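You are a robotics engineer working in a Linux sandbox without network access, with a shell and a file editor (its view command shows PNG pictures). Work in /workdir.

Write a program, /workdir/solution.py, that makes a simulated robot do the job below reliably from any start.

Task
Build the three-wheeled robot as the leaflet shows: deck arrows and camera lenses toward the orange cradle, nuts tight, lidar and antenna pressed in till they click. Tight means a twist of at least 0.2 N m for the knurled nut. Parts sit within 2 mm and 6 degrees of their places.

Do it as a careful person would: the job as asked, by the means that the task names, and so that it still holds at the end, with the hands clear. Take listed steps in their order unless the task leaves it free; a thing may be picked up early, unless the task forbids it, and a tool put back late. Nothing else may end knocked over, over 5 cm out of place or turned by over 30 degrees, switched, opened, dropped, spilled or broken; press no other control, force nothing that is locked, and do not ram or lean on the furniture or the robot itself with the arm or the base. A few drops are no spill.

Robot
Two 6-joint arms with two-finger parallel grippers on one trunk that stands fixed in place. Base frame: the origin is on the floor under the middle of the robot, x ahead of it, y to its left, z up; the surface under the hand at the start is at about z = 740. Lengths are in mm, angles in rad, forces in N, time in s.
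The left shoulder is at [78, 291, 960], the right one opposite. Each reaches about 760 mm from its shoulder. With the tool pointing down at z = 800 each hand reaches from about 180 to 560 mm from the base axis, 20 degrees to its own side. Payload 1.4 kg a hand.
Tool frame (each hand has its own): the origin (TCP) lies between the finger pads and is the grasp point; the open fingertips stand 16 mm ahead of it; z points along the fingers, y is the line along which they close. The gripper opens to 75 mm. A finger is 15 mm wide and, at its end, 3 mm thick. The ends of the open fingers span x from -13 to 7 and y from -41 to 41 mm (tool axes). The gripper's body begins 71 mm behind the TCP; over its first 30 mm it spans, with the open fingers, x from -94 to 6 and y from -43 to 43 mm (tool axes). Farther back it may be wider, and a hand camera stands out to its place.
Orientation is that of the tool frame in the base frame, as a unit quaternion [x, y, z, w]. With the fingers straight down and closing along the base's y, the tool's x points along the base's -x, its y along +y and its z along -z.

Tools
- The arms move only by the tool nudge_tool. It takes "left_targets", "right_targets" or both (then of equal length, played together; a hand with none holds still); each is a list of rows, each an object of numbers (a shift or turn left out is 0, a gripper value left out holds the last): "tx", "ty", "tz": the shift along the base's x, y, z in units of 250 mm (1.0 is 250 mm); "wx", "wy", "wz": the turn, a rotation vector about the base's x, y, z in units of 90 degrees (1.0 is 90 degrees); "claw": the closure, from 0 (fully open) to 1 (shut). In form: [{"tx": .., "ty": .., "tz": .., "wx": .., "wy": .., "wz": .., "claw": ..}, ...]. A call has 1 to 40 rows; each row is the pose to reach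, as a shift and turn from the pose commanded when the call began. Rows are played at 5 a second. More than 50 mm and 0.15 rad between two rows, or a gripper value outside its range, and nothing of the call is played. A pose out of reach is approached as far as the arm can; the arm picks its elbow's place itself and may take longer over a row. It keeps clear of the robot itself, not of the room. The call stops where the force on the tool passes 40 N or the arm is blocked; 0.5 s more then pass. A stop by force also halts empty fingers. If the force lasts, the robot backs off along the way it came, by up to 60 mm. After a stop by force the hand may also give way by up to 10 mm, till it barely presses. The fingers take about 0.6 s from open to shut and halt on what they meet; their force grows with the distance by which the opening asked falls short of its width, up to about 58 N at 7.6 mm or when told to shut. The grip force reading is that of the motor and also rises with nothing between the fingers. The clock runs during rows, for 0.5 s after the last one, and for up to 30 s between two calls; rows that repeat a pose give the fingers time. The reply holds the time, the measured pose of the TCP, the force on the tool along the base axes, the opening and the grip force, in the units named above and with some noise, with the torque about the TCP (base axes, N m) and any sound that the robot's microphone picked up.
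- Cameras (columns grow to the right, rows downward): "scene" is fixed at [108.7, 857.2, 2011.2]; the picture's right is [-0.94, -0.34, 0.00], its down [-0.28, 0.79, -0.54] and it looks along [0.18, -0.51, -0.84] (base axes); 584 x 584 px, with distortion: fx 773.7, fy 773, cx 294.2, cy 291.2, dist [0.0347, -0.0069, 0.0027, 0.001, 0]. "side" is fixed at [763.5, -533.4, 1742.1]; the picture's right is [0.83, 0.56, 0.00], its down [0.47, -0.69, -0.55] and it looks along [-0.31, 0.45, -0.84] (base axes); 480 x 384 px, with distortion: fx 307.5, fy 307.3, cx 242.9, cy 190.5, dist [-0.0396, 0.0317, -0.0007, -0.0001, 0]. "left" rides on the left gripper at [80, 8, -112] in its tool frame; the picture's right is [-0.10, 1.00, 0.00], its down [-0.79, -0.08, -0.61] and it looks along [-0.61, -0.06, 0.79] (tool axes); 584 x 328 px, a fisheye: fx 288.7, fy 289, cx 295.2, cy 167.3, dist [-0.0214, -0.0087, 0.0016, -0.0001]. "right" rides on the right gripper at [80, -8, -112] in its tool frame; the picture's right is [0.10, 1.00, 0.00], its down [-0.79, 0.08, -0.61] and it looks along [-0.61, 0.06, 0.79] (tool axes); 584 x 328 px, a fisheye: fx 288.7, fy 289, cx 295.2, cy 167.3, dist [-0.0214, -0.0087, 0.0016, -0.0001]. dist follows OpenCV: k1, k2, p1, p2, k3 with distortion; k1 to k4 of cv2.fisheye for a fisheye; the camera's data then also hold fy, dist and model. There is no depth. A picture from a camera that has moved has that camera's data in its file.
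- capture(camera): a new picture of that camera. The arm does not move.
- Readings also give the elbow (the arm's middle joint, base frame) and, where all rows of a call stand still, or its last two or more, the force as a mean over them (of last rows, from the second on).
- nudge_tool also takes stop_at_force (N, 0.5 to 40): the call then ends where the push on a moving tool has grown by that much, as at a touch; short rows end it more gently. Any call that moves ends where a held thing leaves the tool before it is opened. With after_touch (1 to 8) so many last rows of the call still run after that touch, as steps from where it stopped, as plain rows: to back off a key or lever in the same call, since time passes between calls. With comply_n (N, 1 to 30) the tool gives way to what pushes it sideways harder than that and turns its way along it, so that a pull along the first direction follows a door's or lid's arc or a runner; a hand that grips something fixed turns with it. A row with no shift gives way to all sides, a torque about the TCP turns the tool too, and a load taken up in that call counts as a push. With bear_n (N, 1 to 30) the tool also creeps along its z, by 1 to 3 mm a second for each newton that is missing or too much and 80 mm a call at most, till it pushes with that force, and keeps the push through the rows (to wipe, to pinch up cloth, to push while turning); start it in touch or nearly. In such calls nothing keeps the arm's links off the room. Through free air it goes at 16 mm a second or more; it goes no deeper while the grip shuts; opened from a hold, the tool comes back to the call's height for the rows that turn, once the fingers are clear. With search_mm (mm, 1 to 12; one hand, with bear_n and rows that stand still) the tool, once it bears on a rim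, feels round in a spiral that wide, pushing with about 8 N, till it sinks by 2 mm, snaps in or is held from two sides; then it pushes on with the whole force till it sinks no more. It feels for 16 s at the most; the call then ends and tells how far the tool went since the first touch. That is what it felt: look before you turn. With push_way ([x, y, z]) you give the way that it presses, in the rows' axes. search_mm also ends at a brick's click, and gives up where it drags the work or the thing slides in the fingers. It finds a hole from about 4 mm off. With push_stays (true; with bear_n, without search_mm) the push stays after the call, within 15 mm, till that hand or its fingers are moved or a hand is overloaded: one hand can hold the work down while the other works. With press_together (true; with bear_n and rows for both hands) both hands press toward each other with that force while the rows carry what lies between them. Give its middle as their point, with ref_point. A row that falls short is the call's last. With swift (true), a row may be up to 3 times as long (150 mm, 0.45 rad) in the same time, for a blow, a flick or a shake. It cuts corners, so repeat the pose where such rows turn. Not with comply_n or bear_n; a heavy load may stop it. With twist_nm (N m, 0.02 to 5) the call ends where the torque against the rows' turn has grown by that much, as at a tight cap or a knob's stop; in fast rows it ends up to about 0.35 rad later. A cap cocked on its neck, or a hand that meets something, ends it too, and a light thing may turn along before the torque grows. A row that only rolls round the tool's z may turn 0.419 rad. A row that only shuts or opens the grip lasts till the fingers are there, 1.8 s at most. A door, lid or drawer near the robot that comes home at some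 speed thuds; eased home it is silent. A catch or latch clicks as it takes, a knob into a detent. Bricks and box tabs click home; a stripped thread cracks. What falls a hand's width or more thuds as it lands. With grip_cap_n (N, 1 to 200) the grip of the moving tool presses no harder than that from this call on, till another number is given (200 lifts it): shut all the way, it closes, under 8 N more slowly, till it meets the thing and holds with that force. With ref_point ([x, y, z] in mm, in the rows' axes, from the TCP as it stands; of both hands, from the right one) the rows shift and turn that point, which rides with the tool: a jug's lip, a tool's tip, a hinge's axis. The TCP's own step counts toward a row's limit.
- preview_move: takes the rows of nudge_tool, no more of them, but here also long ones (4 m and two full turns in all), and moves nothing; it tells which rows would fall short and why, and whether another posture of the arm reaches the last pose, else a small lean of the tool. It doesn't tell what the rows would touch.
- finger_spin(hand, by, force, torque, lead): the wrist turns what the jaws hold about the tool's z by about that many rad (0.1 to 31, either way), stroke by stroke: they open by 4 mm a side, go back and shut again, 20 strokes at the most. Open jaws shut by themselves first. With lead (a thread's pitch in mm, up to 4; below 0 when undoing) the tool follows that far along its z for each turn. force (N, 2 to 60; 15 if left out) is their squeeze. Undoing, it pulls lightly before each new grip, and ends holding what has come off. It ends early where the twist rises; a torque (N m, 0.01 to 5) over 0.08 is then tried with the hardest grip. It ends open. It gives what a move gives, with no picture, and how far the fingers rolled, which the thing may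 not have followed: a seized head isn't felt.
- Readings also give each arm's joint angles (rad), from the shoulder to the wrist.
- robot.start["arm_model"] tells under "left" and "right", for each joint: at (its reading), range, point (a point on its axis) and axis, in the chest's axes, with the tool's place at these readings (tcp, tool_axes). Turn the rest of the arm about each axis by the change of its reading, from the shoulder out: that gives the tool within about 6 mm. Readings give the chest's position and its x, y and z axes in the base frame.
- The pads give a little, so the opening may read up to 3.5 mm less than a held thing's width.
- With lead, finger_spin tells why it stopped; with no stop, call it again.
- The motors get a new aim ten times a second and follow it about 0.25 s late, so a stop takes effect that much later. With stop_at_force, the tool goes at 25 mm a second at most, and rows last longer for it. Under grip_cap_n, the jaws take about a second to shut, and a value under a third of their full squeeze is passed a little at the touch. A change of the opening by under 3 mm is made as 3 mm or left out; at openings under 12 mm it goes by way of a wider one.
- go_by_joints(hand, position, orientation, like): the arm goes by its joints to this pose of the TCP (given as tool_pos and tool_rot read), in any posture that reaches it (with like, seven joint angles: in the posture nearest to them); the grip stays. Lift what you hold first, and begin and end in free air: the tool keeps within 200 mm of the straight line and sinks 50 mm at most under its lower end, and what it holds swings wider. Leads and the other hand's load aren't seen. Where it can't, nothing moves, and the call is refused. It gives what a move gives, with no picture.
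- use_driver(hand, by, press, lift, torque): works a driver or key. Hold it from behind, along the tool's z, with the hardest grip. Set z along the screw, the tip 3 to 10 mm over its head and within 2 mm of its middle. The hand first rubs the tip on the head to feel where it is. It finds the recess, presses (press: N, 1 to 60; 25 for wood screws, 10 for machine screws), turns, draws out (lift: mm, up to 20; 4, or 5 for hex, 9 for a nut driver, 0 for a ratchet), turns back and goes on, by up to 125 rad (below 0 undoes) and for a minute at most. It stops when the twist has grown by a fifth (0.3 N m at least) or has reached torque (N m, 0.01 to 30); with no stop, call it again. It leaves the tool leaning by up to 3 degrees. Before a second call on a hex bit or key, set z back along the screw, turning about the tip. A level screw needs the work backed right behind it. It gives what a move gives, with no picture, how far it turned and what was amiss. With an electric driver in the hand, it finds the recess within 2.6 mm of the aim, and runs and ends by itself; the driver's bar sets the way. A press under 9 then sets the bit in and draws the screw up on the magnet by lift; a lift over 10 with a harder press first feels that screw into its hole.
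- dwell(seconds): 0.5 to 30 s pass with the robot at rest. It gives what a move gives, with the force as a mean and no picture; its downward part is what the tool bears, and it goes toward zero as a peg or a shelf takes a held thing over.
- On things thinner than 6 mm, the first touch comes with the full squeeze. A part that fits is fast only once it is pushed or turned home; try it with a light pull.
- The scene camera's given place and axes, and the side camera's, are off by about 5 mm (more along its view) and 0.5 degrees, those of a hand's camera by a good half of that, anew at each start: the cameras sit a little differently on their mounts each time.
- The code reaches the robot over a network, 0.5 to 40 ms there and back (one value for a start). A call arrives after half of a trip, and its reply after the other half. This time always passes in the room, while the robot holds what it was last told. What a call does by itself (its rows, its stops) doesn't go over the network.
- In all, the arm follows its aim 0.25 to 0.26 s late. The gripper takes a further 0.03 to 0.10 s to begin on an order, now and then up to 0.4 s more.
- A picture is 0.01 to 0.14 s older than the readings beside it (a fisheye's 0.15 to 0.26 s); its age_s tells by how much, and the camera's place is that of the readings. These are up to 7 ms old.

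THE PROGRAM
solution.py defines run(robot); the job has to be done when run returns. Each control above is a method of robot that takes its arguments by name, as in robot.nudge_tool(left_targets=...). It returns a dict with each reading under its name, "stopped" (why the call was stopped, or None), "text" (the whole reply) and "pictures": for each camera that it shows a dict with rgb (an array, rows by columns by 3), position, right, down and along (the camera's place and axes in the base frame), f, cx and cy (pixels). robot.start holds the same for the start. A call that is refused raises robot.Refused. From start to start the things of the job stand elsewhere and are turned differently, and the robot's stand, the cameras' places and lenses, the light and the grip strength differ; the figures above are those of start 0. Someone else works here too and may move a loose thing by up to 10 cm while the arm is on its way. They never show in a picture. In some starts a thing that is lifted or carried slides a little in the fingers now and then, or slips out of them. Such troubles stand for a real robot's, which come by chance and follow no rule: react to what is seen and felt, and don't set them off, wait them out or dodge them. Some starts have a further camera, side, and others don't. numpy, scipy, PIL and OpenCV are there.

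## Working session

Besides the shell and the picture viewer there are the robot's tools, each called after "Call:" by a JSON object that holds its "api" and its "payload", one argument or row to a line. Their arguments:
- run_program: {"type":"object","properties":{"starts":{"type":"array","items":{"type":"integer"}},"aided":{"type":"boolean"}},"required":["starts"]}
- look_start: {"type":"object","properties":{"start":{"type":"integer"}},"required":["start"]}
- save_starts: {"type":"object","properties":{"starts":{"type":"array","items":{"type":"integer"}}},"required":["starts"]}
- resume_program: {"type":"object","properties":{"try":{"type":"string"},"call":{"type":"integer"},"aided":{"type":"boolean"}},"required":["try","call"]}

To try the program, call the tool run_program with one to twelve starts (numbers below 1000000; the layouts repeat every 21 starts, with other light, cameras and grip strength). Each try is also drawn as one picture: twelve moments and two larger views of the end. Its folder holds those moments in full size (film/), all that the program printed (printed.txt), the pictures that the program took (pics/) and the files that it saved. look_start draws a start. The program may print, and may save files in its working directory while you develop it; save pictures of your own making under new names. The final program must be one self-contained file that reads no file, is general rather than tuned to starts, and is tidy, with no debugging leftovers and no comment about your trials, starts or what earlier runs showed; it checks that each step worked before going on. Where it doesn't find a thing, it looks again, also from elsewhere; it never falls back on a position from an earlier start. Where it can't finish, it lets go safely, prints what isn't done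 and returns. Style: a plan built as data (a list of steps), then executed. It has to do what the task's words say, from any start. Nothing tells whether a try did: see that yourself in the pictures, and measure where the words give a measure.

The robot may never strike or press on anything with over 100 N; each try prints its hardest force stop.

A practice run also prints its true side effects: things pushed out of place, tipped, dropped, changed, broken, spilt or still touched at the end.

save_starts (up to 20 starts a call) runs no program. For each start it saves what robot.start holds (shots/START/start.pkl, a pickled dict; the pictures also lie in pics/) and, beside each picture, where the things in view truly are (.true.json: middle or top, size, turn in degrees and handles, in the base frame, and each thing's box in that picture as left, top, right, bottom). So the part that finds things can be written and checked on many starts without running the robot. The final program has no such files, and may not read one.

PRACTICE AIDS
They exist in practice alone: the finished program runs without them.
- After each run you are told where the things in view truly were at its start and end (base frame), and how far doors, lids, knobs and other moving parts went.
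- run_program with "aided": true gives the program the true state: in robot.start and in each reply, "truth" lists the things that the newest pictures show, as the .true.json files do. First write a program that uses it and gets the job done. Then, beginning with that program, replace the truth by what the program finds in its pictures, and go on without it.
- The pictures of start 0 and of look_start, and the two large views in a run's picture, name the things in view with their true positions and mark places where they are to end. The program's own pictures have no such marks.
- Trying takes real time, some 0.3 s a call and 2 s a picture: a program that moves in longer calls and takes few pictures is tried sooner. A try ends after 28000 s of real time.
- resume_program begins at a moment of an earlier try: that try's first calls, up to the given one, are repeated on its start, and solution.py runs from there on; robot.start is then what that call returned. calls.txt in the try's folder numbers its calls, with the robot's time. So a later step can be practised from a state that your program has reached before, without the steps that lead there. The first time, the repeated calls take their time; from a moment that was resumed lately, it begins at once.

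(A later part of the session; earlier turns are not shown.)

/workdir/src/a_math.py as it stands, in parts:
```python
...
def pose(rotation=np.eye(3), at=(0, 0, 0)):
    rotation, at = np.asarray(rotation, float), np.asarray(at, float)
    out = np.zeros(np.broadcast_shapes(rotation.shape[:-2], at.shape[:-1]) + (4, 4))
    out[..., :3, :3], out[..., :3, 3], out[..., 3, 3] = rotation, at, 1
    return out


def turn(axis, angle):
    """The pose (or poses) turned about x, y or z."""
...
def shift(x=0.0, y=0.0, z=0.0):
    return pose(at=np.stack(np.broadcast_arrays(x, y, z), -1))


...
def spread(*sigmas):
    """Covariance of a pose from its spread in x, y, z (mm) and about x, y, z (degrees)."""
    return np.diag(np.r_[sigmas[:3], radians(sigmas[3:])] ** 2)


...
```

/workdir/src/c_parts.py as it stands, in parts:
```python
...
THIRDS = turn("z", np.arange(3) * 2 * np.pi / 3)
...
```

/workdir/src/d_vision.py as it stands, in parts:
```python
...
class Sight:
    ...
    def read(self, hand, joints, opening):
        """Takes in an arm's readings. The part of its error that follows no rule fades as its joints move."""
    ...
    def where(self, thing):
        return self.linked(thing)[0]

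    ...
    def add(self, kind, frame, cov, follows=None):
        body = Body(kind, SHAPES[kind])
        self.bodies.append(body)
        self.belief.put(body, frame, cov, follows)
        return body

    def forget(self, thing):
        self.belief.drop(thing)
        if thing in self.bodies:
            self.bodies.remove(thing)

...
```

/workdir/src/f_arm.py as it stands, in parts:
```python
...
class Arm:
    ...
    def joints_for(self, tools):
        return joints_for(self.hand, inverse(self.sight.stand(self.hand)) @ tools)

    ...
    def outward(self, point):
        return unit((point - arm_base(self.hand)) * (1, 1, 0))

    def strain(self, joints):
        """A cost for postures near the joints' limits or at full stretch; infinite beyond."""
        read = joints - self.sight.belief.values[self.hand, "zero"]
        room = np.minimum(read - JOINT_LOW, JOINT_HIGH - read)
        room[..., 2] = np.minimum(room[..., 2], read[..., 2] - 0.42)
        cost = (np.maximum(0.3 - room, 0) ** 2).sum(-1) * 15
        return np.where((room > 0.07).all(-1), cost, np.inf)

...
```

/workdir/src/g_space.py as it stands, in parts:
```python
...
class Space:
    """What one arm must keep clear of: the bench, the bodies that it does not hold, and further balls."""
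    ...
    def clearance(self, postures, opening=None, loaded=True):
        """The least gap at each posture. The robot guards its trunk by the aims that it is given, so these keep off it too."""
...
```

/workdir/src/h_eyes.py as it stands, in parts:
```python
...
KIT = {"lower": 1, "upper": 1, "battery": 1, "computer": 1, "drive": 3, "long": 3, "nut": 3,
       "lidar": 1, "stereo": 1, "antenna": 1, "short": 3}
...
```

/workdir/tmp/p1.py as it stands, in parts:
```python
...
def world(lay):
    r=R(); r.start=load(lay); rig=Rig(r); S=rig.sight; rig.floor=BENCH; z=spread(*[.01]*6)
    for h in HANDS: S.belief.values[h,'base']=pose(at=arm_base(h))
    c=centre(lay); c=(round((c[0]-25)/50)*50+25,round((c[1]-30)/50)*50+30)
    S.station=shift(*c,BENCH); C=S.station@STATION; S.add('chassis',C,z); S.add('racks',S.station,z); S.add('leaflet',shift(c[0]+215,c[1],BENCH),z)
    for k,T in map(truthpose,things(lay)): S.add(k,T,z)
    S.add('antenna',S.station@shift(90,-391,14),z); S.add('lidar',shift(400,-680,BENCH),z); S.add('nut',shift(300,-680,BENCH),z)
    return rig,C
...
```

```bash
cd /workdir; cat src/d_vision.py
```

```text
# ---------------------------------------------------------------- pictures

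class Picture:
    """One picture with its lens, and with what the arms hid from it."""

    def __init__(self, camera, data):
        self.camera, self.rgb = camera, np.asarray(data["rgb"])
        self.focal = np.array([data["f"], data.get("fy", data["f"])])
        self.centre = np.array([data["cx"], data["cy"]])
        self.fisheye = data.get("model") == "fisheye"
        self.dist = np.asarray(data.get("dist", np.zeros(5)), float)
        u, _, v = np.linalg.svd(np.array([data["right"], data["down"], data["along"]], float).T)
        self.read_pose = pose(u @ v, data["position"])
        self.size = np.array(self.rgb.shape[1::-1])
        self.tones = self.posture = None
        self.fingers, self.hands, self.links = [], [], np.zeros((0, 4))

    def balance(self, bench_colour):
        smooth = cv2.GaussianBlur(self.rgb.astype(np.float32), (0, 0), 0.6)
        self.tones = (smooth / bench_colour @ TO_TONES).astype(np.float32)

    def pixels(self, points):
        """Pixels of points that are given in the camera's frame."""
        k = self.dist
        if self.fisheye:
            off = np.hypot(points[..., 0], points[..., 1]) + 1e-9
            angle = np.minimum(np.arctan2(off, points[..., 2]), 1.4)
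            flat = points[..., :2] * (angle * np.polyval([*k[3::-1], 1], angle ** 2) / off)[..., None]
        else:
            x, y = (np.clip(points[..., i] / np.maximum(points[..., 2], 1e-3), -1.3, 1.3) for i in (0, 1))
            r2 = x * x + y * y
            gain = np.polyval([k[4], k[1], k[0], 1], r2)
            flat = np.stack([x * gain + 2 * k[2] * x * y + k[3] * (r2 + 2 * x * x),
                             y * gain + k[2] * (r2 + 2 * y * y) + 2 * k[3] * x * y], -1)
        return flat * self.focal + self.centre

    def rays(self, pixels):
        matrix = np.array([[self.focal[0], 0, self.centre[0]], [0, self.focal[1], self.centre[1]], [0, 0, 1]])
        undo = cv2.fisheye.undistortPoints if self.fisheye else cv2.undistortPoints
        flat = undo(np.ascontiguousarray(pixels, float).reshape(-1, 1, 2), matrix, self.dist)[:, 0]
        return unit(np.c_[flat, np.ones(len(flat))])

    def shows(self, pixels, border=3, vignette=True):
        inside = ((pixels > border) & (pixels < self.size - 1 - border)).all(-1)
        if self.fisheye and vignette:
            inside &= norm((pixels - self.centre) / self.focal, axis=-1) < 0.98
        return inside


def sample(image, pixels):
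    """The image's values at a two-dimensional array of pixels."""
    pixels = np.asarray(pixels, np.float32)
    return cv2.remap(image, pixels[..., 0], pixels[..., 1], cv2.INTER_LINEAR, borderMode=cv2.BORDER_REPLICATE)


def explained(seen, expected, material):
    """Like likeness, but a face may also lie in shadow, or something unknown may cover it."""
    plain = (material == MATERIAL["bench"]) | (material == MATERIAL["fixture"])
    dimmed = expected - np.where(plain, 0.24, 0.45)[..., None].astype(np.float32) * np.array([1, 0, 0], np.float32)
    shadow = np.where(plain, MATERIAL["shadow"], material)
    anything = 2.6 - 8 * (abs(seen[..., 1]) + abs(seen[..., 2])).clip(0, 0.3)
    return np.maximum(np.maximum(likeness(seen, expected, material), likeness(seen, dimmed, shadow) - 1), anything)


# ---------------------------------------------------------------- what is known, and how well

# How far the joints truly are from their readings, as mean and spread in degrees: a fixed zero, sag for
# each N m of load, play against the last motion, and a rest that follows no rule.
JOINT_ERRORS = {
    "zero": ((0, 0, 0, 0, 0, 0), (0.6, 0.6, 0.7, 2.6, 2.2, 2.6)),
    "sag": ((0, 0.03, 0, 0.7, 1.0, 0), (0, 0.04, 0.08, 0.3, 0.6, 0)),
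    "play": ((-0.15, -0.04, -0.03, -0.25, -0.1, -0.25), (0.07, 0.07, 0.07, 0.2, 0.1, 0.15)),
    "rest": ((0, 0, 0, 0, 0, 0), (0.08, 0.08, 0.1, 0.25, 0.15, 0.15)),
}
EDGE_COUNT, EDGE_NOISE = 30, 0.45
GRAIN = 0.65  # Close up, edges are measured in steps of this length, and not in pixels.


class Belief:
    """A Kalman filter over named blocks of six numbers, each a pose or a plain vector."""

    def __init__(self):
        self.values, self.slots, self.cov = {}, {}, np.zeros((0, 0))

    def copy(self):
        twin = Belief()
        twin.values, twin.slots, twin.cov = dict(self.values), dict(self.slots), self.cov.copy()
        return twin

    def span(self, name):
        return slice(6 * self.slots[name], 6 * self.slots[name] + 6)

    def put(self, name, value, cov, follows=None):
        """(Re)defines a block whose error is noise of this covariance plus a linear map of other blocks' errors."""
        if name not in self.slots:
            self.slots[name] = min(set(range(len(self.slots) + 1)) - set(self.slots.values()))
            self.cov = np.pad(self.cov, (0, max(0, 6 * self.slots[name] + 6 - len(self.cov))))
        mapping = self.matrix(follows or {})
        cross, span = mapping @ self.cov, self.span(name)
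        self.cov[span], self.cov[:, span] = cross, cross.T
        self.cov[span, span] = cross @ mapping.T + cov
        self.values[name] = value

    def loosen(self, name, cov):
        self.cov[self.span(name), self.span(name)] += cov

    def drop(self, name):
        self.slots.pop(name, None)
        self.values.pop(name, None)

    def matrix(self, parts):
        out = np.zeros((6, len(self.cov)))
        for name, part in parts.items():
            out[:, self.span(name)] += part
        return out

    def observe(self, matrix, surprise, noise):
        """Takes in a measurement of a linear map of the error."""
        cross = self.cov @ matrix.T
        gain = cross @ np.linalg.inv(matrix @ cross + noise)
        self.values = self.stepped(self.values, gain @ surprise)
        self.cov -= gain @ cross.T

    def stepped(self, values, step):
        return {name: twisted(value, step[self.span(name)]) if value.ndim == 2 else value + step[self.span(name)]
                for name, value in values.items()}


@dataclass(eq=False)
class Body:
    """A rigid thing. Its pose is a block of the belief, in the base frame or in that of the hand that holds it."""
    kind: str
    shape: Shape
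    hand: str = None
    seated: bool = False


@dataclass
class Posture:
    """An arm as it was read, and the factors by which the blocks of its error model turn its joints."""
    hand: str
    joints: np.ndarray
    tool: np.ndarray
    factors: dict


@dataclass
class Edges:
    """Points on a body's visible edges, with the edges found across each of them in a picture."""
    index: np.ndarray
    pixels: np.ndarray
    normals: np.ndarray
    slopes: np.ndarray
    steps: np.ndarray
    filters: np.ndarray
    trust: np.ndarray
    offsets: np.ndarray = None
    scores: np.ndarray = None


class Sight:
    """Keeps the belief about arms, cameras and bodies, and corrects it from pictures."""

    def __init__(self):
        self.belief, self.bodies, self.postures, self.openings = Belief(), [], {}, {}
        self.bench_colours, self.station = {}, shift(470, 0, BENCH)
        self.random = np.random.default_rng(1)
        self.fingers = {}
        for hand in HANDS:
            for block, (mean, sigma) in JOINT_ERRORS.items():
                self.belief.put((hand, block), radians(mean), np.diag(radians(sigma) ** 2))
            self.belief.put((hand, "base"), pose(at=arm_base(hand)) @ turn("y", radians(-0.85)), spread(8, 8, 3, 0.4, 0.5, 0.1))
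            self.belief.put((hand, "mount"), np.eye(4), spread(1.8, 1.8, 3.5, 0.25, 0.25, 0.25))
            self.fingers[hand] = [Body(kind, SHAPES[kind], hand) for kind in ("finger+", "finger-", "palm")]
        self.add("trunk", np.eye(4), np.zeros((6, 6)))

    # ---- arms and cameras

    def read(self, hand, joints, opening):
        """Takes in an arm's readings. The part of its error that follows no rule fades as its joints move."""
        old = self.postures.get(hand)
        play = np.zeros(6)
        if old:
            travel = joints - old.joints
            travel *= abs(travel) > 0.0015
            play = np.clip(old.factors[hand, "play"] + travel / 0.004, -1, 1)
            keep = np.exp(-abs(travel) / 0.25 - norm(travel) / 1.0 - 0.05 * (travel != 0))
            block = hand, "rest"
            self.belief.put(block, self.belief.values[block] * keep,
                            np.diag(radians(JOINT_ERRORS["rest"][1]) ** 2 * (1 - keep ** 2)), {block: np.diag(keep)})
        self.postures[hand] = Posture(hand, joints, tool_at(hand, joints), self.factors(hand, joints, play))
        self.openings[hand] = opening
        for body, side in zip(self.fingers[hand], (0.5, -0.5, 0)):
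            self.belief.put(body, shift(y=side * opening), spread(0.1, 0.3, 0.1, 0.02, 0.02, 0.02))

    @staticmethod
    def factors(hand, joints, play):
        return {(hand, "zero"): np.ones(6), (hand, "sag"): gravity_load(hand, joints),
                (hand, "play"): play, (hand, "rest"): np.ones(6)}

    def joint_error(self, factors):
        return sum(self.belief.values[block] * factor for block, factor in factors.items())

    def take(self, camera, data):
        picture = Picture(camera, data)
        if camera in HANDS:
            now = self.postures[camera]
            rest = camera, "rest"
            self.belief.put(picture, self.belief.values[rest], np.diag(radians([0.02] * 6) ** 2), {rest: np.eye(6)})
            factors = {picture if block == rest else block: factor for block, factor in now.factors.items()}
            picture.posture = Posture(camera, now.joints, picture.read_pose, factors)
            picture.fingers = [(body.shape, inverse(picture.read_pose) @ now.tool @ self.belief.values[body])
                               for body in self.fingers[camera]]
        elif camera not in self.belief.values:
            self.belief.put(camera, np.eye(4), spread(5, 5, 8, 0.5, 0.5, 0.5))
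        others = [hand for hand in HANDS if hand != camera]
        picture.hands = [(body.shape, self.where(body)) for hand in others for body in self.fingers[hand]]
        picture.links = np.vstack([link_balls(hand, self.joints(hand)) for hand in others])
        picture.balance(self.bench_colour(picture))
        return picture

    def bench_colour(self, picture):
        pixels = np.stack(np.meshgrid(*(np.arange(6, n, 12) for n in picture.size)), -1).reshape(-1, 2)
        pixels = pixels[picture.shows(pixels)]
        _, material, _ = self.cast(picture, picture.rays(pixels))
        colours = picture.rgb[pixels[:, 1], pixels[:, 0]][material == MATERIAL["bench"]].astype(float)
        if len(colours) > 40:
            level = colours.sum(1)
            middling = (level >= np.percentile(level, 35)) & (level <= np.percentile(level, 70))
            self.bench_colours[picture.camera] = np.median(colours[middling], axis=0) + 1
        return self.bench_colours.get(picture.camera, np.full(3, 125.0))

    def true_frame(self, posture, local=np.eye(4)):
        """Where a frame that rides on the tool truly is, and how that depends on the blocks."""
        joints = posture.joints + self.joint_error(posture.factors)
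        frame = tool_at(posture.hand, joints) @ inverse(tool_at(posture.hand, posture.joints)) @ posture.tool
        stand, base = self.stand(posture.hand), (posture.hand, "base")
        slopes = twist_axes(stand) @ jacobian(posture.hand, joints, (frame @ local)[:3, 3])
        parts = {block: slopes * factor for block, factor in posture.factors.items()}
        return stand @ frame, {**parts, base: twist_at((stand @ frame @ local - self.belief.values[base])[:3, 3])}

    def stand(self, hand):
        """Takes poses from where the arm should stand to where it does."""
        return self.belief.values[hand, "base"] @ pose(at=-arm_base(hand))

    def joints(self, hand):
        """The arm's true joint angles."""
        return self.postures[hand].joints + self.joint_error(self.postures[hand].factors)

    def linked(self, thing):
        """Pose of a body or of a picture's camera in the base frame, and its slopes by the blocks."""
        if isinstance(thing, Picture):
            block = (thing.camera, "mount") if thing.posture else thing.camera
            local = self.belief.values[block]
            parent, parts = self.true_frame(thing.posture, local) if thing.posture else (thing.read_pose, {})
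        else:
            block, local = thing, self.belief.values[thing]
            parent, parts = self.true_frame(self.postures[thing.hand], local) if thing.hand else (np.eye(4), {})
        return parent @ local, {**parts, block: twist_axes(parent)}

    def where(self, thing):
        return self.linked(thing)[0]

    def tool(self, hand):
        return self.true_frame(self.postures[hand])[0]

    def relation(self, body, other):
        """Matrix from the belief's error to the body's twist against another thing, about the body's origin."""
        (frame, parts), (other_frame, other_parts) = self.linked(body), self.linked(other)
        offset = frame[:3, 3] - other_frame[:3, 3]
        return self.belief.matrix(parts) - twist_at(offset) @ self.belief.matrix(other_parts)

    # ---- bodies

    def add(self, kind, frame, cov, follows=None):
        body = Body(kind, SHAPES[kind])
        self.bodies.append(body)
        self.belief.put(body, frame, cov, follows)
        return body

    def forget(self, thing):
        self.belief.drop(thing)
        if thing in self.bodies:
            self.bodies.remove(thing)

    def attach(self, body, hand, grasp):
        """The pads centre a part and turn it square to them; along them it stays as it was."""
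        slip = twist_between(np.eye(4), inverse(self.tool(hand)) @ self.where(body) @ grasp) * (1, 0, 1, 0, 1, 0)
        body.hand = hand
        self.belief.put(body, twisted(np.eye(4), slip) @ inverse(grasp), np.zeros((6, 6)))
        self.loosen_grip(body, spread(1.2, 0.4, 1.2, 1.5, 2, 1.5))

    def loosen_grip(self, body, cov):
        lever = twist_at(self.belief.values[body][:3, 3])
        self.belief.loosen(body, lever @ cov @ lever.T)

    def release(self, body, cov):
        frame, parts = self.linked(body)
        body.hand = None
        self.belief.put(body, frame, cov, parts)

    def tie(self, body, base, frame, cov):
        """Takes the body to be at this frame, give or take the covariance, and to share the errors of the base."""
        base_frame, parts = self.linked(base)
        lever = twist_at(frame[:3, 3] - base_frame[:3, 3])
        self.belief.put(body, frame, cov, {block: lever @ part for block, part in parts.items()})

    def on_bench(self, points, margin=5):
        spot = carry(inverse(self.station), points)[..., :2]
        return ((spot > BENCH_AREA[0] + margin) & (spot < BENCH_AREA[1] - margin)).all(-1)

    def cast(self, picture, rays, skip=None):
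        """Depth, material and normal that each ray of the picture should meet."""
        camera = self.where(picture)
        origin, ways = camera[:3, 3], rays @ camera[:3, :3].T
        depth = np.where(ways[:, 2] < -0.01, (BENCH - origin[2]) / np.minimum(ways[:, 2], -0.01), 1e5)
        spots = origin + ways * depth[:, None]
        beside_trunk = (spots[:, 0] < 205) & (abs(spots[:, 1]) < 460)
        material = np.select([~self.on_bench(spots), beside_trunk], [MATERIAL["unknown"], MATERIAL["gloom"]], MATERIAL["bench"])
        normal = np.tile(UP, (len(rays), 1))
        toward = picture.links[:, :3] - origin
        along = ways @ toward.T
        covered = (((toward ** 2).sum(1) - along ** 2 < (picture.links[:, 3] + 12) ** 2) & (along > 0)).any(1)
        depth[covered], material[covered] = 1, MATERIAL["unknown"]
        scene = [(body.shape, self.where(body)) for body in self.bodies if body is not skip] + picture.hands
        if picture.posture:
            unmounted = camera @ inverse(self.belief.values[picture.camera, "mount"])
            scene += [(shape, unmounted @ local) for shape, local in picture.fingers]
        for shape, frame in scene:
            toward = carry(frame, shape.middle) - origin
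            along = ways @ toward
            near = np.flatnonzero((toward @ toward - along ** 2 < shape.radius ** 2) & (along > -shape.radius))
            if len(near):
                far, stuff, facing = shape.hit(carry(inverse(frame), origin), ways[near] @ frame[:3, :3])
                closer = far < depth[near]
                near = near[closer]
                depth[near], material[near], normal[near] = far[closer], stuff[closer], facing[closer] @ frame[:3, :3].T
        return depth, material, normal

    def presence(self, picture, body):
        """How much better the picture's colours agree with the body than with its absence, and over how many pixels."""
        shape, frame, camera = body.shape, self.where(body), self.where(picture)
        relative = inverse(camera) @ frame
        points = carry(relative, shape.skin)
        rays, depth, pixels = unit(points), norm(points, axis=1), picture.pixels(points)
        facing = -(shape.skin_normals @ relative[:3, :3].T * rays).sum(1)
        seen = np.flatnonzero((facing > 0.1) & picture.shows(pixels))
        if len(seen):
            seen = seen[self.cast(picture, rays[seen])[0] > depth[seen] - 2]
        if not len(seen):
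            return 0.0, 0.0
        found = shades(sample(picture.tones, pixels[None, seen])[0])
        _, behind, normal = self.cast(picture, rays[seen], body)
        material = shape.skin_materials[seen]
        gain = (likeness(found, shades(lit(material, shape.skin_normals[seen] @ frame[2, :3])), material)
                - explained(found, shades(lit(behind, normal[:, 2])), behind))
        area = shape.skin_areas()[seen] * facing[seen] * (picture.focal[0] / depth[seen]) ** 2
        return np.clip(gain, -4, 6) @ area / area.sum(), area.sum()

    # ---- fitting a body to a picture

    def edges(self, picture, body, most=320):
        """The body's edges that the picture should show, with the step in tones that is expected across each."""
        shape, frame, camera = body.shape, self.where(body), self.where(picture)
        relative = inverse(camera) @ frame
        toward = shape.edge_points - inverse(relative)[:3, 3]
        front = [(faces * toward).sum(1) < 0 for faces in shape.edge_faces]
        index = np.flatnonzero(np.where(shape.edge_round, front[0] != front[1], front[0] | front[1]))
        points = carry(relative, shape.edge_points[index])
        pixels = picture.pixels(points)
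        ways = picture.pixels(points + 0.2 * shape.edge_ways[index] @ relative[:3, :3].T) - pixels
        seen = np.flatnonzero(picture.shows(pixels) & (norm(ways, axis=1) * norm(points, axis=1) > 0.05 * picture.focal[0]))
        grain = np.clip(GRAIN * picture.focal[0] / norm(points, axis=1), 1, 3)[:, None]
        cells = np.c_[pixels[seen] // (2.5 * np.median(grain)), np.arctan2(ways[seen, 1], ways[seen, 0]) % np.pi // 0.8]
        seen = seen[np.unique(cells, axis=0, return_index=True)[1]]
        seen = self.random.permutation(seen)[:3 * most]
        if len(seen):
            seen = seen[self.cast(picture, unit(points[seen]))[0] > norm(points[seen], axis=1) - 0.7][:int(1.4 * most)]
        if len(seen) < 6:
            return None
        index, points, pixels, grain = index[seen], points[seen], pixels[seen], grain[seen]
        normals = unit(ways[seen])[:, ::-1] * (1, -1) * grain
        beside = pixels + np.array([-1.6, -0.3, 0.3, 1.6])[:, None, None] * normals
        depth, material, facing = (a.reshape(4, len(seen), *a.shape[1:]) for a in self.cast(picture, picture.rays(beside)))
        tones = lit(material, facing[..., 2])
        steps = tones[2] - tones[1]
        varies = np.hypot(*(MATERIAL_TABLE[material[1:3], 3] * tones[1:3, :, 0] + 0.05))
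        filters = steps / np.c_[varies, [0.12] * len(seen), [0.12] * len(seen)] ** 2
        trust = np.sqrt((filters * steps).sum(1))
        trust[(material == MATERIAL["rubber"]).any(0)] *= 0.3
        real = (material[1] != material[2]) | ((facing[1] * facing[2]).sum(1) < 0.8) | (abs(depth[1] - depth[2]) > 6)
        clutter = norm(tones[0] - tones[1], axis=1) + norm(tones[3] - tones[2], axis=1)
        usable = real & (clutter < 0.6 * norm(steps, axis=1) + 0.05)
        gripper = material == MATERIAL["gripper"]
        usable &= gripper[1] != gripper[2] if body.kind.startswith("finger") else ~gripper.any(0)
        gradient = np.stack([(picture.pixels(points + 0.1 * way) - pixels) * 10 for way in camera[:3, :3]], -1)
        gradient = (gradient * normals[..., None]).sum(1) / grain ** 2
        slopes = np.c_[gradient, np.cross(carry(camera, points) - frame[:3, 3], gradient)]
        keep = np.flatnonzero(usable)[:most]
        if len(keep) < 6:
            return None
        return Edges(*(a[keep] for a in (index, pixels, normals, slopes, steps, filters, trust)))

    @staticmethod
    def search(picture, edges, reach):
        """Finds the likeliest few edges across each point."""
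        offsets = np.arange(-reach - 1.5, reach + 1.6, 0.5)
        line = edges.pixels[:, None] + offsets[:, None] * edges.normals[:, None]
        along = (edges.normals[:, ::-1] * (1, -1))[:, None]
        profile = sum(sample(picture.tones, line + k * along) for k in (-1, 0, 1)) / 3
        change = profile[:, 4:] - profile[:, :-4]
        sure = edges.trust > 0.9
        expected = np.maximum((edges.filters * edges.steps).sum(1), 1e-6)
        response = np.where(sure[:, None], (change * edges.filters[:, None]).sum(2) / (0.5 * expected[:, None]),
                            abs(change[..., 0]) / 0.2)
        before, middle, after = response[:, :-2], response[:, 1:-1], response[:, 2:]
        peak = (middle > before) & (middle >= after) & (middle > 0.12) & picture.shows(line[:, 3:-3], 1)
        exact = offsets[3:-3] + 0.25 * (after - before) / np.maximum(2 * middle - before - after, 1e-6)
        score = np.where(peak, np.tanh(1.6 * middle), 0)
        best = np.argsort(-score / (1 + (exact / (1.5 * reach)) ** 2), axis=1)[:, :3 if reach < 8 else 5]
        edges.offsets = np.clip(np.take_along_axis(exact, best, 1), -99, 99)
        edges.scores = np.take_along_axis(score, best, 1)

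    def match(self, edges, cov, reach):
        """The twist that best lays the edges on those found: information, its gradient and the share matched."""
        weight = np.clip(edges.trust / 2, 0.25, 1)
        weight *= min(1, EDGE_COUNT / weight.sum())
        root = np.linalg.cholesky(cov)
        slopes = edges.slopes @ root

        def agree(guesses, width):
            misses = edges.offsets - (guesses @ slopes.T)[..., None]
            fits = edges.scores / (1 + (misses / width) ** 2) ** 2
            best = fits.argmax(-1)[..., None]
            fits, misses = (np.take_along_axis(a, best, -1)[..., 0] for a in (fits, misses))
            return fits * weight, misses, 2 * fits @ weight - (guesses ** 2).sum(1) / 2

        guesses = np.zeros((1, 6))
        if reach > 6:
            tried = self.random.normal(size=(40 * int(reach), 6))
            guesses = np.vstack([guesses, tried[np.argsort(-agree(tried, max(2, reach / 6))[2])[:int(reach)]]])
        for width in np.r_[np.geomspace(max(2.5, reach / 5), 1.3, 8), 1.3, 1.3]:
            fits, misses, _ = agree(guesses, width)
            fits = fits / (EDGE_NOISE * width / 1.3) ** 2
            guesses = guesses + np.linalg.solve(np.einsum("gn,ni,nj->gij", fits, slopes, slopes, optimize=True) + np.eye(6),
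                                                ((fits * misses) @ slopes - guesses)[..., None])[..., 0]
        fits, misses, merit = agree(guesses, 1.3)
        best = merit.argmax()
        share = agree(guesses[best:best + 1], 2.0)[0].sum() / weight.sum()
        weighted = edges.slopes.T * fits[best] / EDGE_NOISE ** 2
        return weighted @ edges.slopes, weighted @ (misses[best] + slopes @ guesses[best]), share

    def fit(self, picture, body, least=0.45):
        """Corrects the belief by the body's edges in the picture, if at least that share of them is found.

        Gives the share, 0 if it is less, and None where the picture shows too little of the body.
        """
        belief = self.belief
        prior, step, slack = belief.values, np.zeros(len(belief.cov)), np.inf
        for _ in range(5):
            edges = self.edges(picture, body)
            if edges is None:
                belief.values = prior
                return None
            relation = self.relation(body, picture)
            cross = belief.cov @ relation.T
            cov, done = relation @ cross + spread(0.02, 0.02, 0.02, 0.01, 0.01, 0.01), relation @ step
            unsure = np.sqrt(np.percentile(((edges.slopes @ cov) * edges.slopes).sum(1), 80))
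            if min(slack, unsure) > 7:
                step, slack = cross @ np.linalg.solve(cov, Canvas(self, picture, body).align(self, body, cov)), 4
                belief.values = belief.stepped(prior, step)
                continue
            slack = min(slack, unsure)
            reach = np.ceil(2.8 * slack + 2.5)
            self.search(picture, edges, reach)
            information, gradient, share = self.match(edges, cov * (slack / unsure) ** 2, reach)
            gain = cross @ np.linalg.inv(np.eye(6) + information @ cov)
            step, slack = gain @ (gradient + information @ done), 1.2
            belief.values = belief.stepped(prior, step)
            if np.percentile(abs(edges.slopes @ (relation @ step - done)), 90) < 1.2:
                break
        if not body.kind.startswith("finger"): note("   fit", picture.camera, body.kind, share, len(edges.index), self.presence(picture, body), "moved", relation @ step * np.repeat([1, 57.3], 3), "sd", np.sqrt(np.diag(cov)) * np.repeat([1, 57.3], 3))  #dbg
        if share < least:
            belief.values = prior
            return 0.0
        belief.cov -= gain @ information @ cross.T
        belief.cov = (belief.cov + belief.cov.T) / 2
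        return share
```

View /workdir/tmp/a.png

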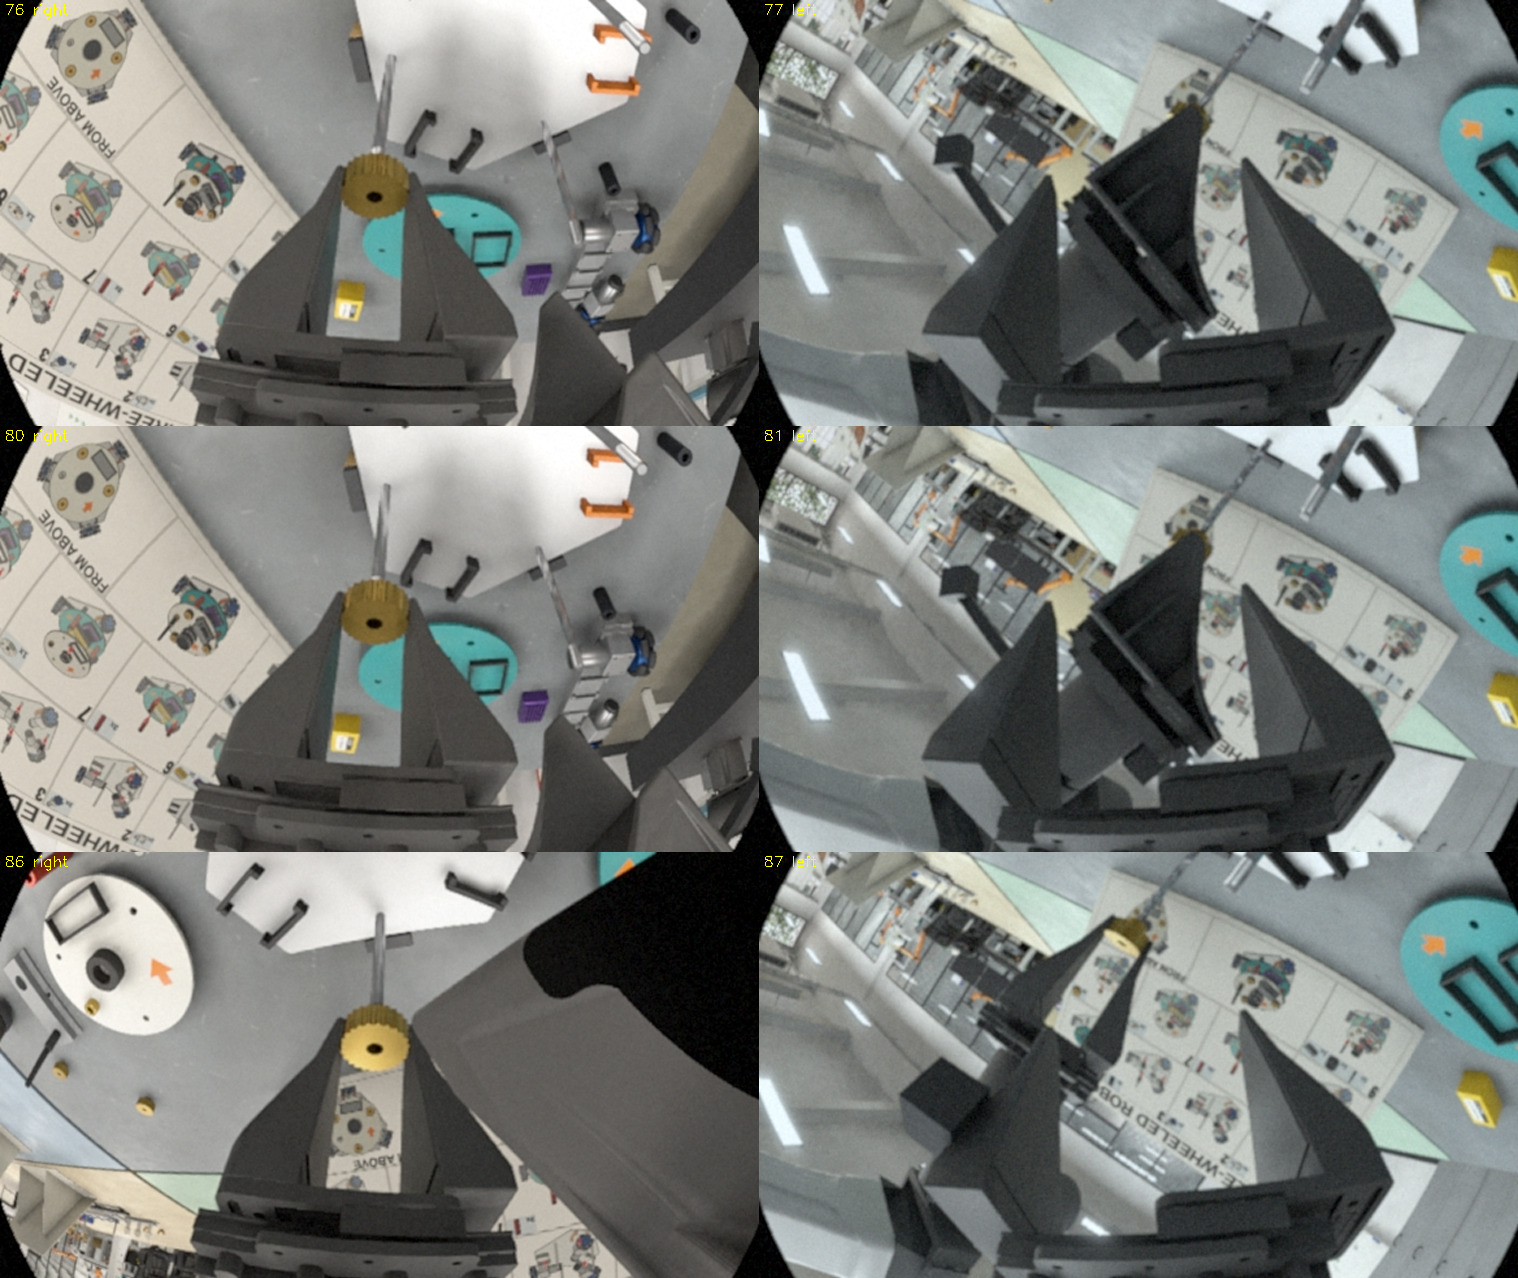

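```bash
cd /workdir; cat src/a_math.py | sed -n 1,152p; cat dev/tail.py; cat dev/dv.py; cat tmp/p1.py
```

```text
"""Builds the three-wheeled robot of the leaflet with two soft arms.

Every part has a model of convex solids. Fitting these models to the edges in the pictures tells where
the parts are and, in the same filter, how far the arms truly are from their readings. A planner picks
hand and grasp so that both the pick and the seat can be reached, by way of the bench where need be.
PLAN lists the leaflet's steps; each is checked by eye and by feel before the next one begins.
Lengths are in mm, angles in rad unless a name or a call says degrees.
"""
import itertools
from contextlib import suppress
from dataclasses import dataclass

import cv2
import numpy as np
from numpy import radians
from numpy.linalg import norm
from scipy.spatial import ConvexHull
from scipy.spatial.distance import cdist
from scipy.spatial.transform import Rotation

BENCH = 740.0
UP = np.array([0.0, 0.0, 1.0])
HANDS = ("left", "right")


# ---------------------------------------------------------------- poses

def pose(rotation=np.eye(3), at=(0, 0, 0)):
    rotation, at = np.asarray(rotation, float), np.asarray(at, float)
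    out = np.zeros(np.broadcast_shapes(rotation.shape[:-2], at.shape[:-1]) + (4, 4))
    out[..., :3, :3], out[..., :3, 3], out[..., 3, 3] = rotation, at, 1
    return out


def turn(axis, angle):
    """The pose (or poses) turned about x, y or z."""
    angle = np.asarray(angle, float)
    i, j = {"x": (1, 2), "y": (2, 0), "z": (0, 1)}[axis]
    out = np.tile(np.eye(4), angle.shape + (1, 1))
    out[..., i, i] = out[..., j, j] = np.cos(angle)
    out[..., j, i], out[..., i, j] = np.sin(angle), -np.sin(angle)
    return out


def shift(x=0.0, y=0.0, z=0.0):
    return pose(at=np.stack(np.broadcast_arrays(x, y, z), -1))


def inverse(frame):
    back = np.swapaxes(frame[..., :3, :3], -1, -2)
    return pose(back, -(back @ frame[..., :3, 3:])[..., 0])


def carry(frame, points):
    """Points of a frame (or of each of several) in the frame's parent."""
    return np.asarray(points, float) @ np.swapaxes(frame[..., :3, :3], -1, -2) + (
        frame[..., None, :3, 3] if frame.ndim > 2 else frame[:3, 3])


def spin(vector):
    return Rotation.from_rotvec(vector).as_matrix()


def twisted(frame, twist):
    """The frame shifted by twist[:3] and turned about its own origin by twist[3:], in its parent's axes."""
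    return pose(spin(twist[..., 3:]) @ frame[:3, :3], frame[:3, 3] + twist[..., :3])


def twist_between(start, end):
    return np.r_[end[:3, 3] - start[:3, 3], Rotation.from_matrix(end[:3, :3] @ start[:3, :3].T).as_rotvec()]


def twist_at(offset):
    """Takes a twist to a point that lies at this offset from the twist's own."""
    out = np.eye(6)
    out[:3, 3:] = np.cross(np.eye(3), offset).T
    return out


def twist_axes(frame):
    return np.kron(np.eye(2), frame[:3, :3])


def unit(vectors):
    return vectors / np.maximum(norm(vectors, axis=-1, keepdims=True), 1e-12)


def spread(*sigmas):
    """Covariance of a pose from its spread in x, y, z (mm) and about x, y, z (degrees)."""
    return np.diag(np.r_[sigmas[:3], radians(sigmas[3:])] ** 2)


# ---------------------------------------------------------------- arm geometry

SIDE = {"left": -1, "right": 1}
JOINT_LOW = np.array([-2.55, -1.535, 0.035, -1.535, -1.535, -2.059])
JOINT_HIGH = np.array([2.55, 2.059, 3.054, 1.535, 1.535, 2.059])
LINKS = np.array([(0, 0, 0), (20, 0, 0), (0, 0, 264), (-60, 0, 245), (0, 0, 74), (0, 0, 0), (44, 0, 166.3)], float)
JOINT_AXES = "zyyyxz"


def arm_base(hand):
    return np.array([60.0, -300.0 * SIDE[hand], 960.0])


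def arm_frames(hand, joints):
    """The frames of the six joints and of the tool."""
    frame, frames = pose(at=arm_base(hand)), []
    for k, axis in enumerate(JOINT_AXES):
        frame = frame @ pose(at=LINKS[k]) @ turn(axis, joints[..., k])
        frames.append(frame)
    return frames + [frame @ pose(at=LINKS[6])]


def tool_at(hand, joints):
    return arm_frames(hand, joints)[-1]


def jacobian(hand, joints, point):
    frames = arm_frames(hand, joints)
    axes = np.array([frame[:3, "xyz".index(axis)] for frame, axis in zip(frames, JOINT_AXES)])
    levers = point - np.array([frame[:3, 3] for frame in frames[:6]])
    return np.vstack([np.cross(axes, levers).T, axes.T])


def joints_for(hand, tool):
    """Joint angles for tool poses; nan where the arm is too short."""
    wrist = tool[..., :3, 3] - tool[..., :3, :3] @ LINKS[6] - arm_base(hand)
    heading = np.arctan2(wrist[..., 1], wrist[..., 0])
    m = turn("z", -heading) @ tool
    pitch = np.arctan2(m[..., 0, 2], m[..., 2, 2]) % (2 * np.pi)
    out = np.hypot(wrist[..., 0], wrist[..., 1]) - LINKS[1, 0] - LINKS[4, 2] * np.sin(pitch)
    high = wrist[..., 2] - LINKS[4, 2] * np.cos(pitch)
    upper, fore = norm(LINKS[2]), norm(LINKS[3])
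    cosine = (out ** 2 + high ** 2 - upper ** 2 - fore ** 2) / (2 * upper * fore)
    bend = np.arccos(np.where(abs(cosine) <= 1, cosine, np.nan))
    shoulder = np.arctan2(out, high) - np.arctan2(fore * np.sin(bend), upper + fore * np.cos(bend))
    elbow = bend + np.arctan2(-LINKS[3, 0], LINKS[3, 2])
    return np.stack([heading, shoulder, elbow, pitch - shoulder - elbow,
                     -np.arcsin(np.clip(m[..., 1, 2], -1, 1)), np.arctan2(m[..., 1, 0], m[..., 1, 1])], -1)


def gravity_load(hand, joints):
    """Roughly the arm's own weight on each joint, N m."""
    frames = arm_frames(hand, joints)
    masses = [(1, 1.4, (0, 0, 132)), (2, 1.0, (-45, 0, 125)), (3, 0.45, (45, 0, 65)), (5, 0.9, (3, 0, 50))]
    load = np.zeros(6)
    for link, mass, middle in masses:
        load[:link + 1] -= 0.00981 * mass * jacobian(hand, joints, carry(frames[link], middle))[2, :link + 1]
    return load




# ======================================================================== dev tail
import pickle, time, traceback, io, base64, zlib, os
np.set_printoptions(precision=2, suppress=True, linewidth=220)
_T0 = time.time(); _NOTES = []; _TAPE = None
def _fmt(a):
    if isinstance(a, (float, np.floating)): return f"{a:.2f}"
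    if isinstance(a, (list, tuple)): return "(" + " ".join(_fmt(b) for b in a) + ")"
    return str(a)
def note(*a):
    _NOTES.append(f"[{len(_TAPE.log) - 1 + _TAPE.base if _TAPE else 0} {time.time() - _T0:.0f}s] " + " ".join(_fmt(b) for b in a))
    if ECHO: print(_NOTES[-1])
ECHO = False
class Tape:
    def __init__(s, robot):
        s._r = robot; s.start = robot.start; s.Refused = robot.Refused; s.base = 0
        s.log = [("start", {}, s.slim(robot.start), 0)]; s.spent = 0
    def slim(s, r):
        r = dict(r)
        if "pictures" in r:
            r["pictures"] = {c: {**p, "rgb": cv2.imencode(".png", np.asarray(p["rgb"]))[1].tobytes()} for c, p in r["pictures"].items()}
        return r
    def __getattr__(s, name):
        def call(**kw):
            t = time.time()
            try: r = getattr(s._r, name)(**kw)
            except s.Refused as e:
                s.log.append((name, kw, {"refused": str(e)}, time.time() - t)); note("REFUSED", name, e); raise
            s.log.append((name, kw, s.slim(r), time.time() - t)); s.spent += time.time() - t
            return r
        return call
class _P(pickle.Pickler):
    def persistent_id(s, o):
        if isinstance(o, type) and globals().get(o.__name__) is o and o.__module__ == Trouble.__module__: return ("g", o.__name__)
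        if isinstance(o, Shape):
            for k, v in SHAPES.items():
                if v is o: return ("s", k)
        if isinstance(o, Tape): return ("r", 0)
class _U(pickle.Unpickler):
    def persistent_load(s, i): return globals()[i[1]] if i[0] == "g" else SHAPES[i[1]] if i[0] == "s" else _TAPE
def freeze(o):
    f = io.BytesIO(); _P(f).dump(o); return zlib.compress(f.getvalue(), 1)
def thaw(b): return _U(io.BytesIO(zlib.decompress(b))).load()
def checkpoint(o, name=""):
    if SAVE:
        n = len(_TAPE.log) - 1 + _TAPE.base
        open(f"state_{n}.bin", "wb").write(freeze(o)); note("checkpoint", name)
SAVE = True
_final_run = globals().get("run")
def run(robot):
    global _TAPE
    _TAPE = Tape(robot)
    try: dev_main(_TAPE)
    except BaseException:
        note(traceback.format_exc()); print(traceback.format_exc()[-300:])
    finally:
        pickle.dump(_TAPE.log, open("tape.pkl", "wb")); open("notes.txt", "w").write("\n".join(_NOTES) + "\n")
        print(f"calls {len(_TAPE.log) - 1} pics {sum(e[0] == 'capture' for e in _TAPE.log)} real {time.time() - _T0:.0f}s in calls {_TAPE.spent:.0f}s")
import sys,pickle,glob,json,time,os
sys.path.insert(0,'/workdir/dev')
for f in sorted(glob.glob('/workdir/src/*.py'))+['/workdir/dev/tail.py']: exec(compile(open(f).read(),f,'exec'))
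from base import runlog,pics,load,things,save
ECHO=True; SAVE=False
def rundir(run):
    a=str(run).split('_'); return glob.glob(f'/workdir/runs/{int(a[0]):03d}_'+('start'+a[1] if len(a)>1 else '*'))[0]
def tape(run):
    L=pickle.load(open(rundir(run)+'/tape.pkl','rb'))
    for e in L:
        for p in e[2].get('pictures',{}).values(): p['rgb']=cv2.imdecode(np.frombuffer(p['rgb'],np.uint8),1)
    return L
def state(run,n): return thaw(open(f'{rundir(run)}/state_{n}.bin','rb').read())
class Replay:
    """feeds the recorded replies in order, whatever is asked"""
    class Refused(Exception): pass
    class End(BaseException): pass
    def __init__(s,L,i=0,stop=None): s.L=L; s.i=i; s.start=L[i][2]; s.stop=stop or len(L)-1
    def __getattr__(s,name):
        def call(**kw):
            if s.i>=s.stop: raise Replay.End()
            s.i+=1; e=s.L[s.i]
            assert e[0]==name and set(e[1])>={k for k in kw if 'targets' in k} and e[1].get('camera')==kw.get('camera'),(s.i,e[0],list(e[1]),name,list(kw))
            return e[2]
        return call
def rd(S,r):
    for h in HANDS:
        q=np.array(r[h+'_joint angles']); s=SIDE[h]; q=np.array([s*q[0],q[1],q[3],q[4],s*(q[5]-np.pi/2),s*q[6]])
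        S.read(h,q,r[h+'_gripper_width'])
def draw(S,pic,bodies,sc=2,label=''):
    im=cv2.resize((255*(pic.rgb/255.)**.75).astype(np.uint8),None,fx=sc,fy=sc,interpolation=cv2.INTER_CUBIC)
    for b in bodies:
        e=S.edges(pic,b,1500)
        if e is None: continue
        for p,t in zip(e.pixels,e.trust):
            x,y=np.round((p+.5)*sc-.5).astype(int); im[y:y+1+(sc>2),x:x+1+(sc>2)]=(0,255,0) if t>.9 else (255,0,255)
    cv2.putText(im,str(label),(4,14),0,.5,(255,255,0),1); return im
def sheet(ims,cols,path='/workdir/tmp/a.png'):
    H=max(i.shape[0] for i in ims);W=max(i.shape[1] for i in ims); m=np.zeros(((len(ims)+cols-1)//cols*H,cols*W,3),np.uint8)
    for k,i in enumerate(ims): m[k//cols*H:k//cols*H+i.shape[0],k%cols*W:k%cols*W+i.shape[1]]=i
    save(path,m)
def truthpose(t):
    n=t['name']; c=np.array(t['centre']); Y=turn('z',radians(t['yaw'])); P=pose(at=c)@Y
    if n=='drive unit': return 'drive',P@turn('y',-radians(min(t['tilt'],11.5)))@shift(6)
    if 'spacer' in n: return n.split()[0],P@turn('x',radians(t['tilt']))
    if 'deck' in n: return n.split()[0],P@turn('z',-np.pi/2)@shift(z=-t['size'][2]/2)
    k={'robot battery':'battery','robot computer':'computer','stereo camera':'stereo','knurled nut':'nut'}[n]
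    return k,P@turn('z',-np.pi/2)@shift(z=-t['size'][2]/2)
CENTRES={0:(425,-20),4:(475,-70),6:(475,30)}
def centre(lay):
    if lay%21 in CENTRES: return CENTRES[lay%21]
    c=[t['centre'] for t in things(lay%21) if t['name']=='upper deck'][0]; return c[0]-45,c[1]+235

def views(run):
    """yields (index, camera, picture data, last readings) and every reading in between via cb"""
    L=tape(run); return L
class Feed:
    """walks a tape: readings go into the rig, pictures are returned"""
    def __init__(s,run,rig=None,i=0):
        s.L=tape(run); s.i=i; s.start=s.L[0][2]; s.rig=rig or Rig(s); s.S=s.rig.sight
    def next(s):
        while s.i+1<len(s.L):
            s.i+=1; n,kw,r,_=s.L[s.i]
            if n=='capture': return s.S.take(kw['camera'],r['pictures'][kw['camera']])
            if 'refused' not in r: s.rig.take_in(r)
def last_state(run):
    return state(run,max(int(f.split('_')[-1][:-4]) for f in glob.glob(rundir(run)+'/state_*.bin')))
def start_of(run): return int(rundir(run).split('start')[-1])
exec(open('/workdir/dev/dv.py').read()); ECHO=False
class R: pass
SEATS=[('drive',T@shift(78,0,45),11.4) for T in THIRDS]+[('short',T@shift(-66,0,45),101) for T in THIRDS]+[('lower',shift(z=60),71),('computer',shift(52,0,64),7),('battery',shift(-8,0,64),12)]+[('long',T@shift(-66,0,89),67) for T in THIRDS]+[('upper',shift(z=114),17)]+[('nut',T@shift(-66,0,118),13) for T in THIRDS]+[('antenna',shift(-30.2,52,126.6),12),('lidar',shift(z=122.7),8),('stereo',shift(58,0,118),7)]
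def world(lay):
    r=R(); r.start=load(lay); rig=Rig(r); S=rig.sight; rig.floor=BENCH; z=spread(*[.01]*6)
    for h in HANDS: S.belief.values[h,'base']=pose(at=arm_base(h))
    c=centre(lay); c=(round((c[0]-25)/50)*50+25,round((c[1]-30)/50)*50+30)
    S.station=shift(*c,BENCH); C=S.station@STATION; S.add('chassis',C,z); S.add('racks',S.station,z); S.add('leaflet',shift(c[0]+215,c[1],BENCH),z)
    for k,T in map(truthpose,things(lay)): S.add(k,T,z)
    S.add('antenna',S.station@shift(90,-391,14),z); S.add('lidar',shift(400,-680,BENCH),z); S.add('nut',shift(300,-680,BENCH),z)
    return rig,C
if __name__=='__main__':
  P=None
  for lay in map(int,sys.argv[1:]):
    rig,C=world(lay); S=rig.sight; t=time.time()
    if P is None: P=Planner(rig); print({k:len(g.costs) for k,g in P.grasps.items()},time.time()-t)
    P.rig,P.sight=rig,S; out=[]; t=time.time()
    for kind,T,entry in SEATS:
        body=next((b for b in S.bodies if b.kind==kind and not b.seated),None)
        if body is None: out.append(kind[:3]+':none'); S.add(kind,C@T,spread(*[.01]*6)).seated=True; continue
        lifts=np.array([0,12,24,36]) if kind in('short','long') else np.array([0,10,20]) if kind=='lower' else np.zeros(1); turns=KINDS[kind].turns
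        seats=(shift(z=lifts)[:,None]@C@T@turns).reshape(-1,4,4); s=''
        for hop in range(4):
            _NOTES.clear()
            try: m=P.plan(body,seats,np.repeat(lifts/24,len(turns)),entry+12)
            except Trouble: s+='NOWAY'+_NOTES[-1].split('pick')[1].replace(' ','_'); break
            if m is None: p=S.where(body); s+=f'NOPICK({p[0,3]:.0f},{p[1,3]:.0f},y{np.degrees(np.arctan2(p[1,0],p[0,0])):.0f})'; break
            a,b=S.where(body)@m.turn@m.grasp,m.target@m.grasp
            s+=f"{m.arm.hand[0].upper()}w{m.width:.0f}:{np.degrees(np.arccos(-a[2,2])):.0f}>{np.degrees(np.arccos(-b[2,2])):.0f}"; S.belief.values[body]=m.target
            if m.final: s+='/'+_NOTES[-1].split('best ')[1].split('.')[0]; break
        out.append(kind[:3]+':'+s); S.belief.values[body]=C@T; body.seated=True
    print(lay,C[:2,3],f'{time.time()-t:.0f}s',' '.join(out),flush=True)
```

```bash
cd /workdir; cat > tmp/n1.py <<'E'
exec(open('/workdir/tmp/p1.py').read().split("if __name__")[0])
seen=set()
for lay in range(21):
    rig,C=world(lay); S=rig.sight; key=tuple(C[:2,3].round())
    if key in seen: continue
    seen.add(key)
    for b in list(S.bodies):
        if b.kind in KIT: S.forget(b)
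    S.add('upper',C@shift(z=114),spread(*[.01]*6))
    nuts=[S.add('nut',C@T@shift(-66,0,118),spread(*[.01]*6)) for T in THIRDS]
    out=[]
    for nut in nuts:
        res=[]
        for arm in rig.arms.values():
            seat=S.where(nut)[:3,3]; o=arm.outward(seat); H=np.arctan2(o[1],o[0])+radians(np.arange(180,-181,-5.))
            L=np.arange(-50,31,5.)
            tools=pose(at=seat)@turn('z',H)[None]@(shift(z=10)@turn('y',np.pi+radians(L))@shift(z=-13))[:,None]
            q=arm.joints_for(tools); ok=np.isfinite(arm.strain(q))
            cl=np.full(ok.shape,-1.); cl[ok]=Space(arm,skip=[nut]).clearance(q[ok],38,False); ok&=cl>0.5
            best=(0,)
            for l,row,qq in zip(L,ok,q):
                run=0
                for k,v in enumerate(row):
                    run=run+1 if v else 0
                    if run*5-5>best[0]: best=(run*5-5,l)
            res.append(best)
        out.append(res)
    print(lay,key,' | '.join(' '.join(f'{b[0]}@{b[-1]:.0f}' for b in r) for r in out))
E
OMP_NUM_THREADS=1 python tmp/n1.py
```

```text
0 (np.float64(425.0), np.float64(-20.0)) 150@-50 160@-50 | 130@-10 155@-25 | 140@-25 125@-10
1 (np.float64(525.0), np.float64(30.0)) 110@-50 90@-50 | 115@-15 105@-50 | 110@-50 95@-40
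2 (np.float64(525.0), np.float64(-20.0)) 100@-50 110@-50 | 95@-30 115@-50 | 110@-50 105@-10
3 (np.float64(475.0), np.float64(30.0)) 140@-50 120@-50 | 120@-10 120@-50 | 135@-25 135@-10
4 (np.float64(475.0), np.float64(-70.0)) 100@-50 150@-50 | 125@-10 145@-20 | 120@-50 125@-10
7 (np.float64(525.0), np.float64(-120.0)) 30@-50 130@-50 | 85@-50 140@-10 | 80@-50 115@-10
9 (np.float64(575.0), np.float64(30.0)) 80@-50 50@-50 | 80@-50 95@-50 | 100@-50 80@-50
10 (np.float64(525.0), np.float64(80.0)) 120@-50 70@-50 | 120@-10 100@-50 | 115@-50 90@-35
12 (np.float64(375.0), np.float64(30.0)) 230@-10 160@-50 | 125@-25 145@-25 | 145@-25 135@-10
17 (np.float64(425.0), np.float64(80.0)) 220@-10 120@-50 | 120@-15 125@-50 | 145@-25 135@-10
```

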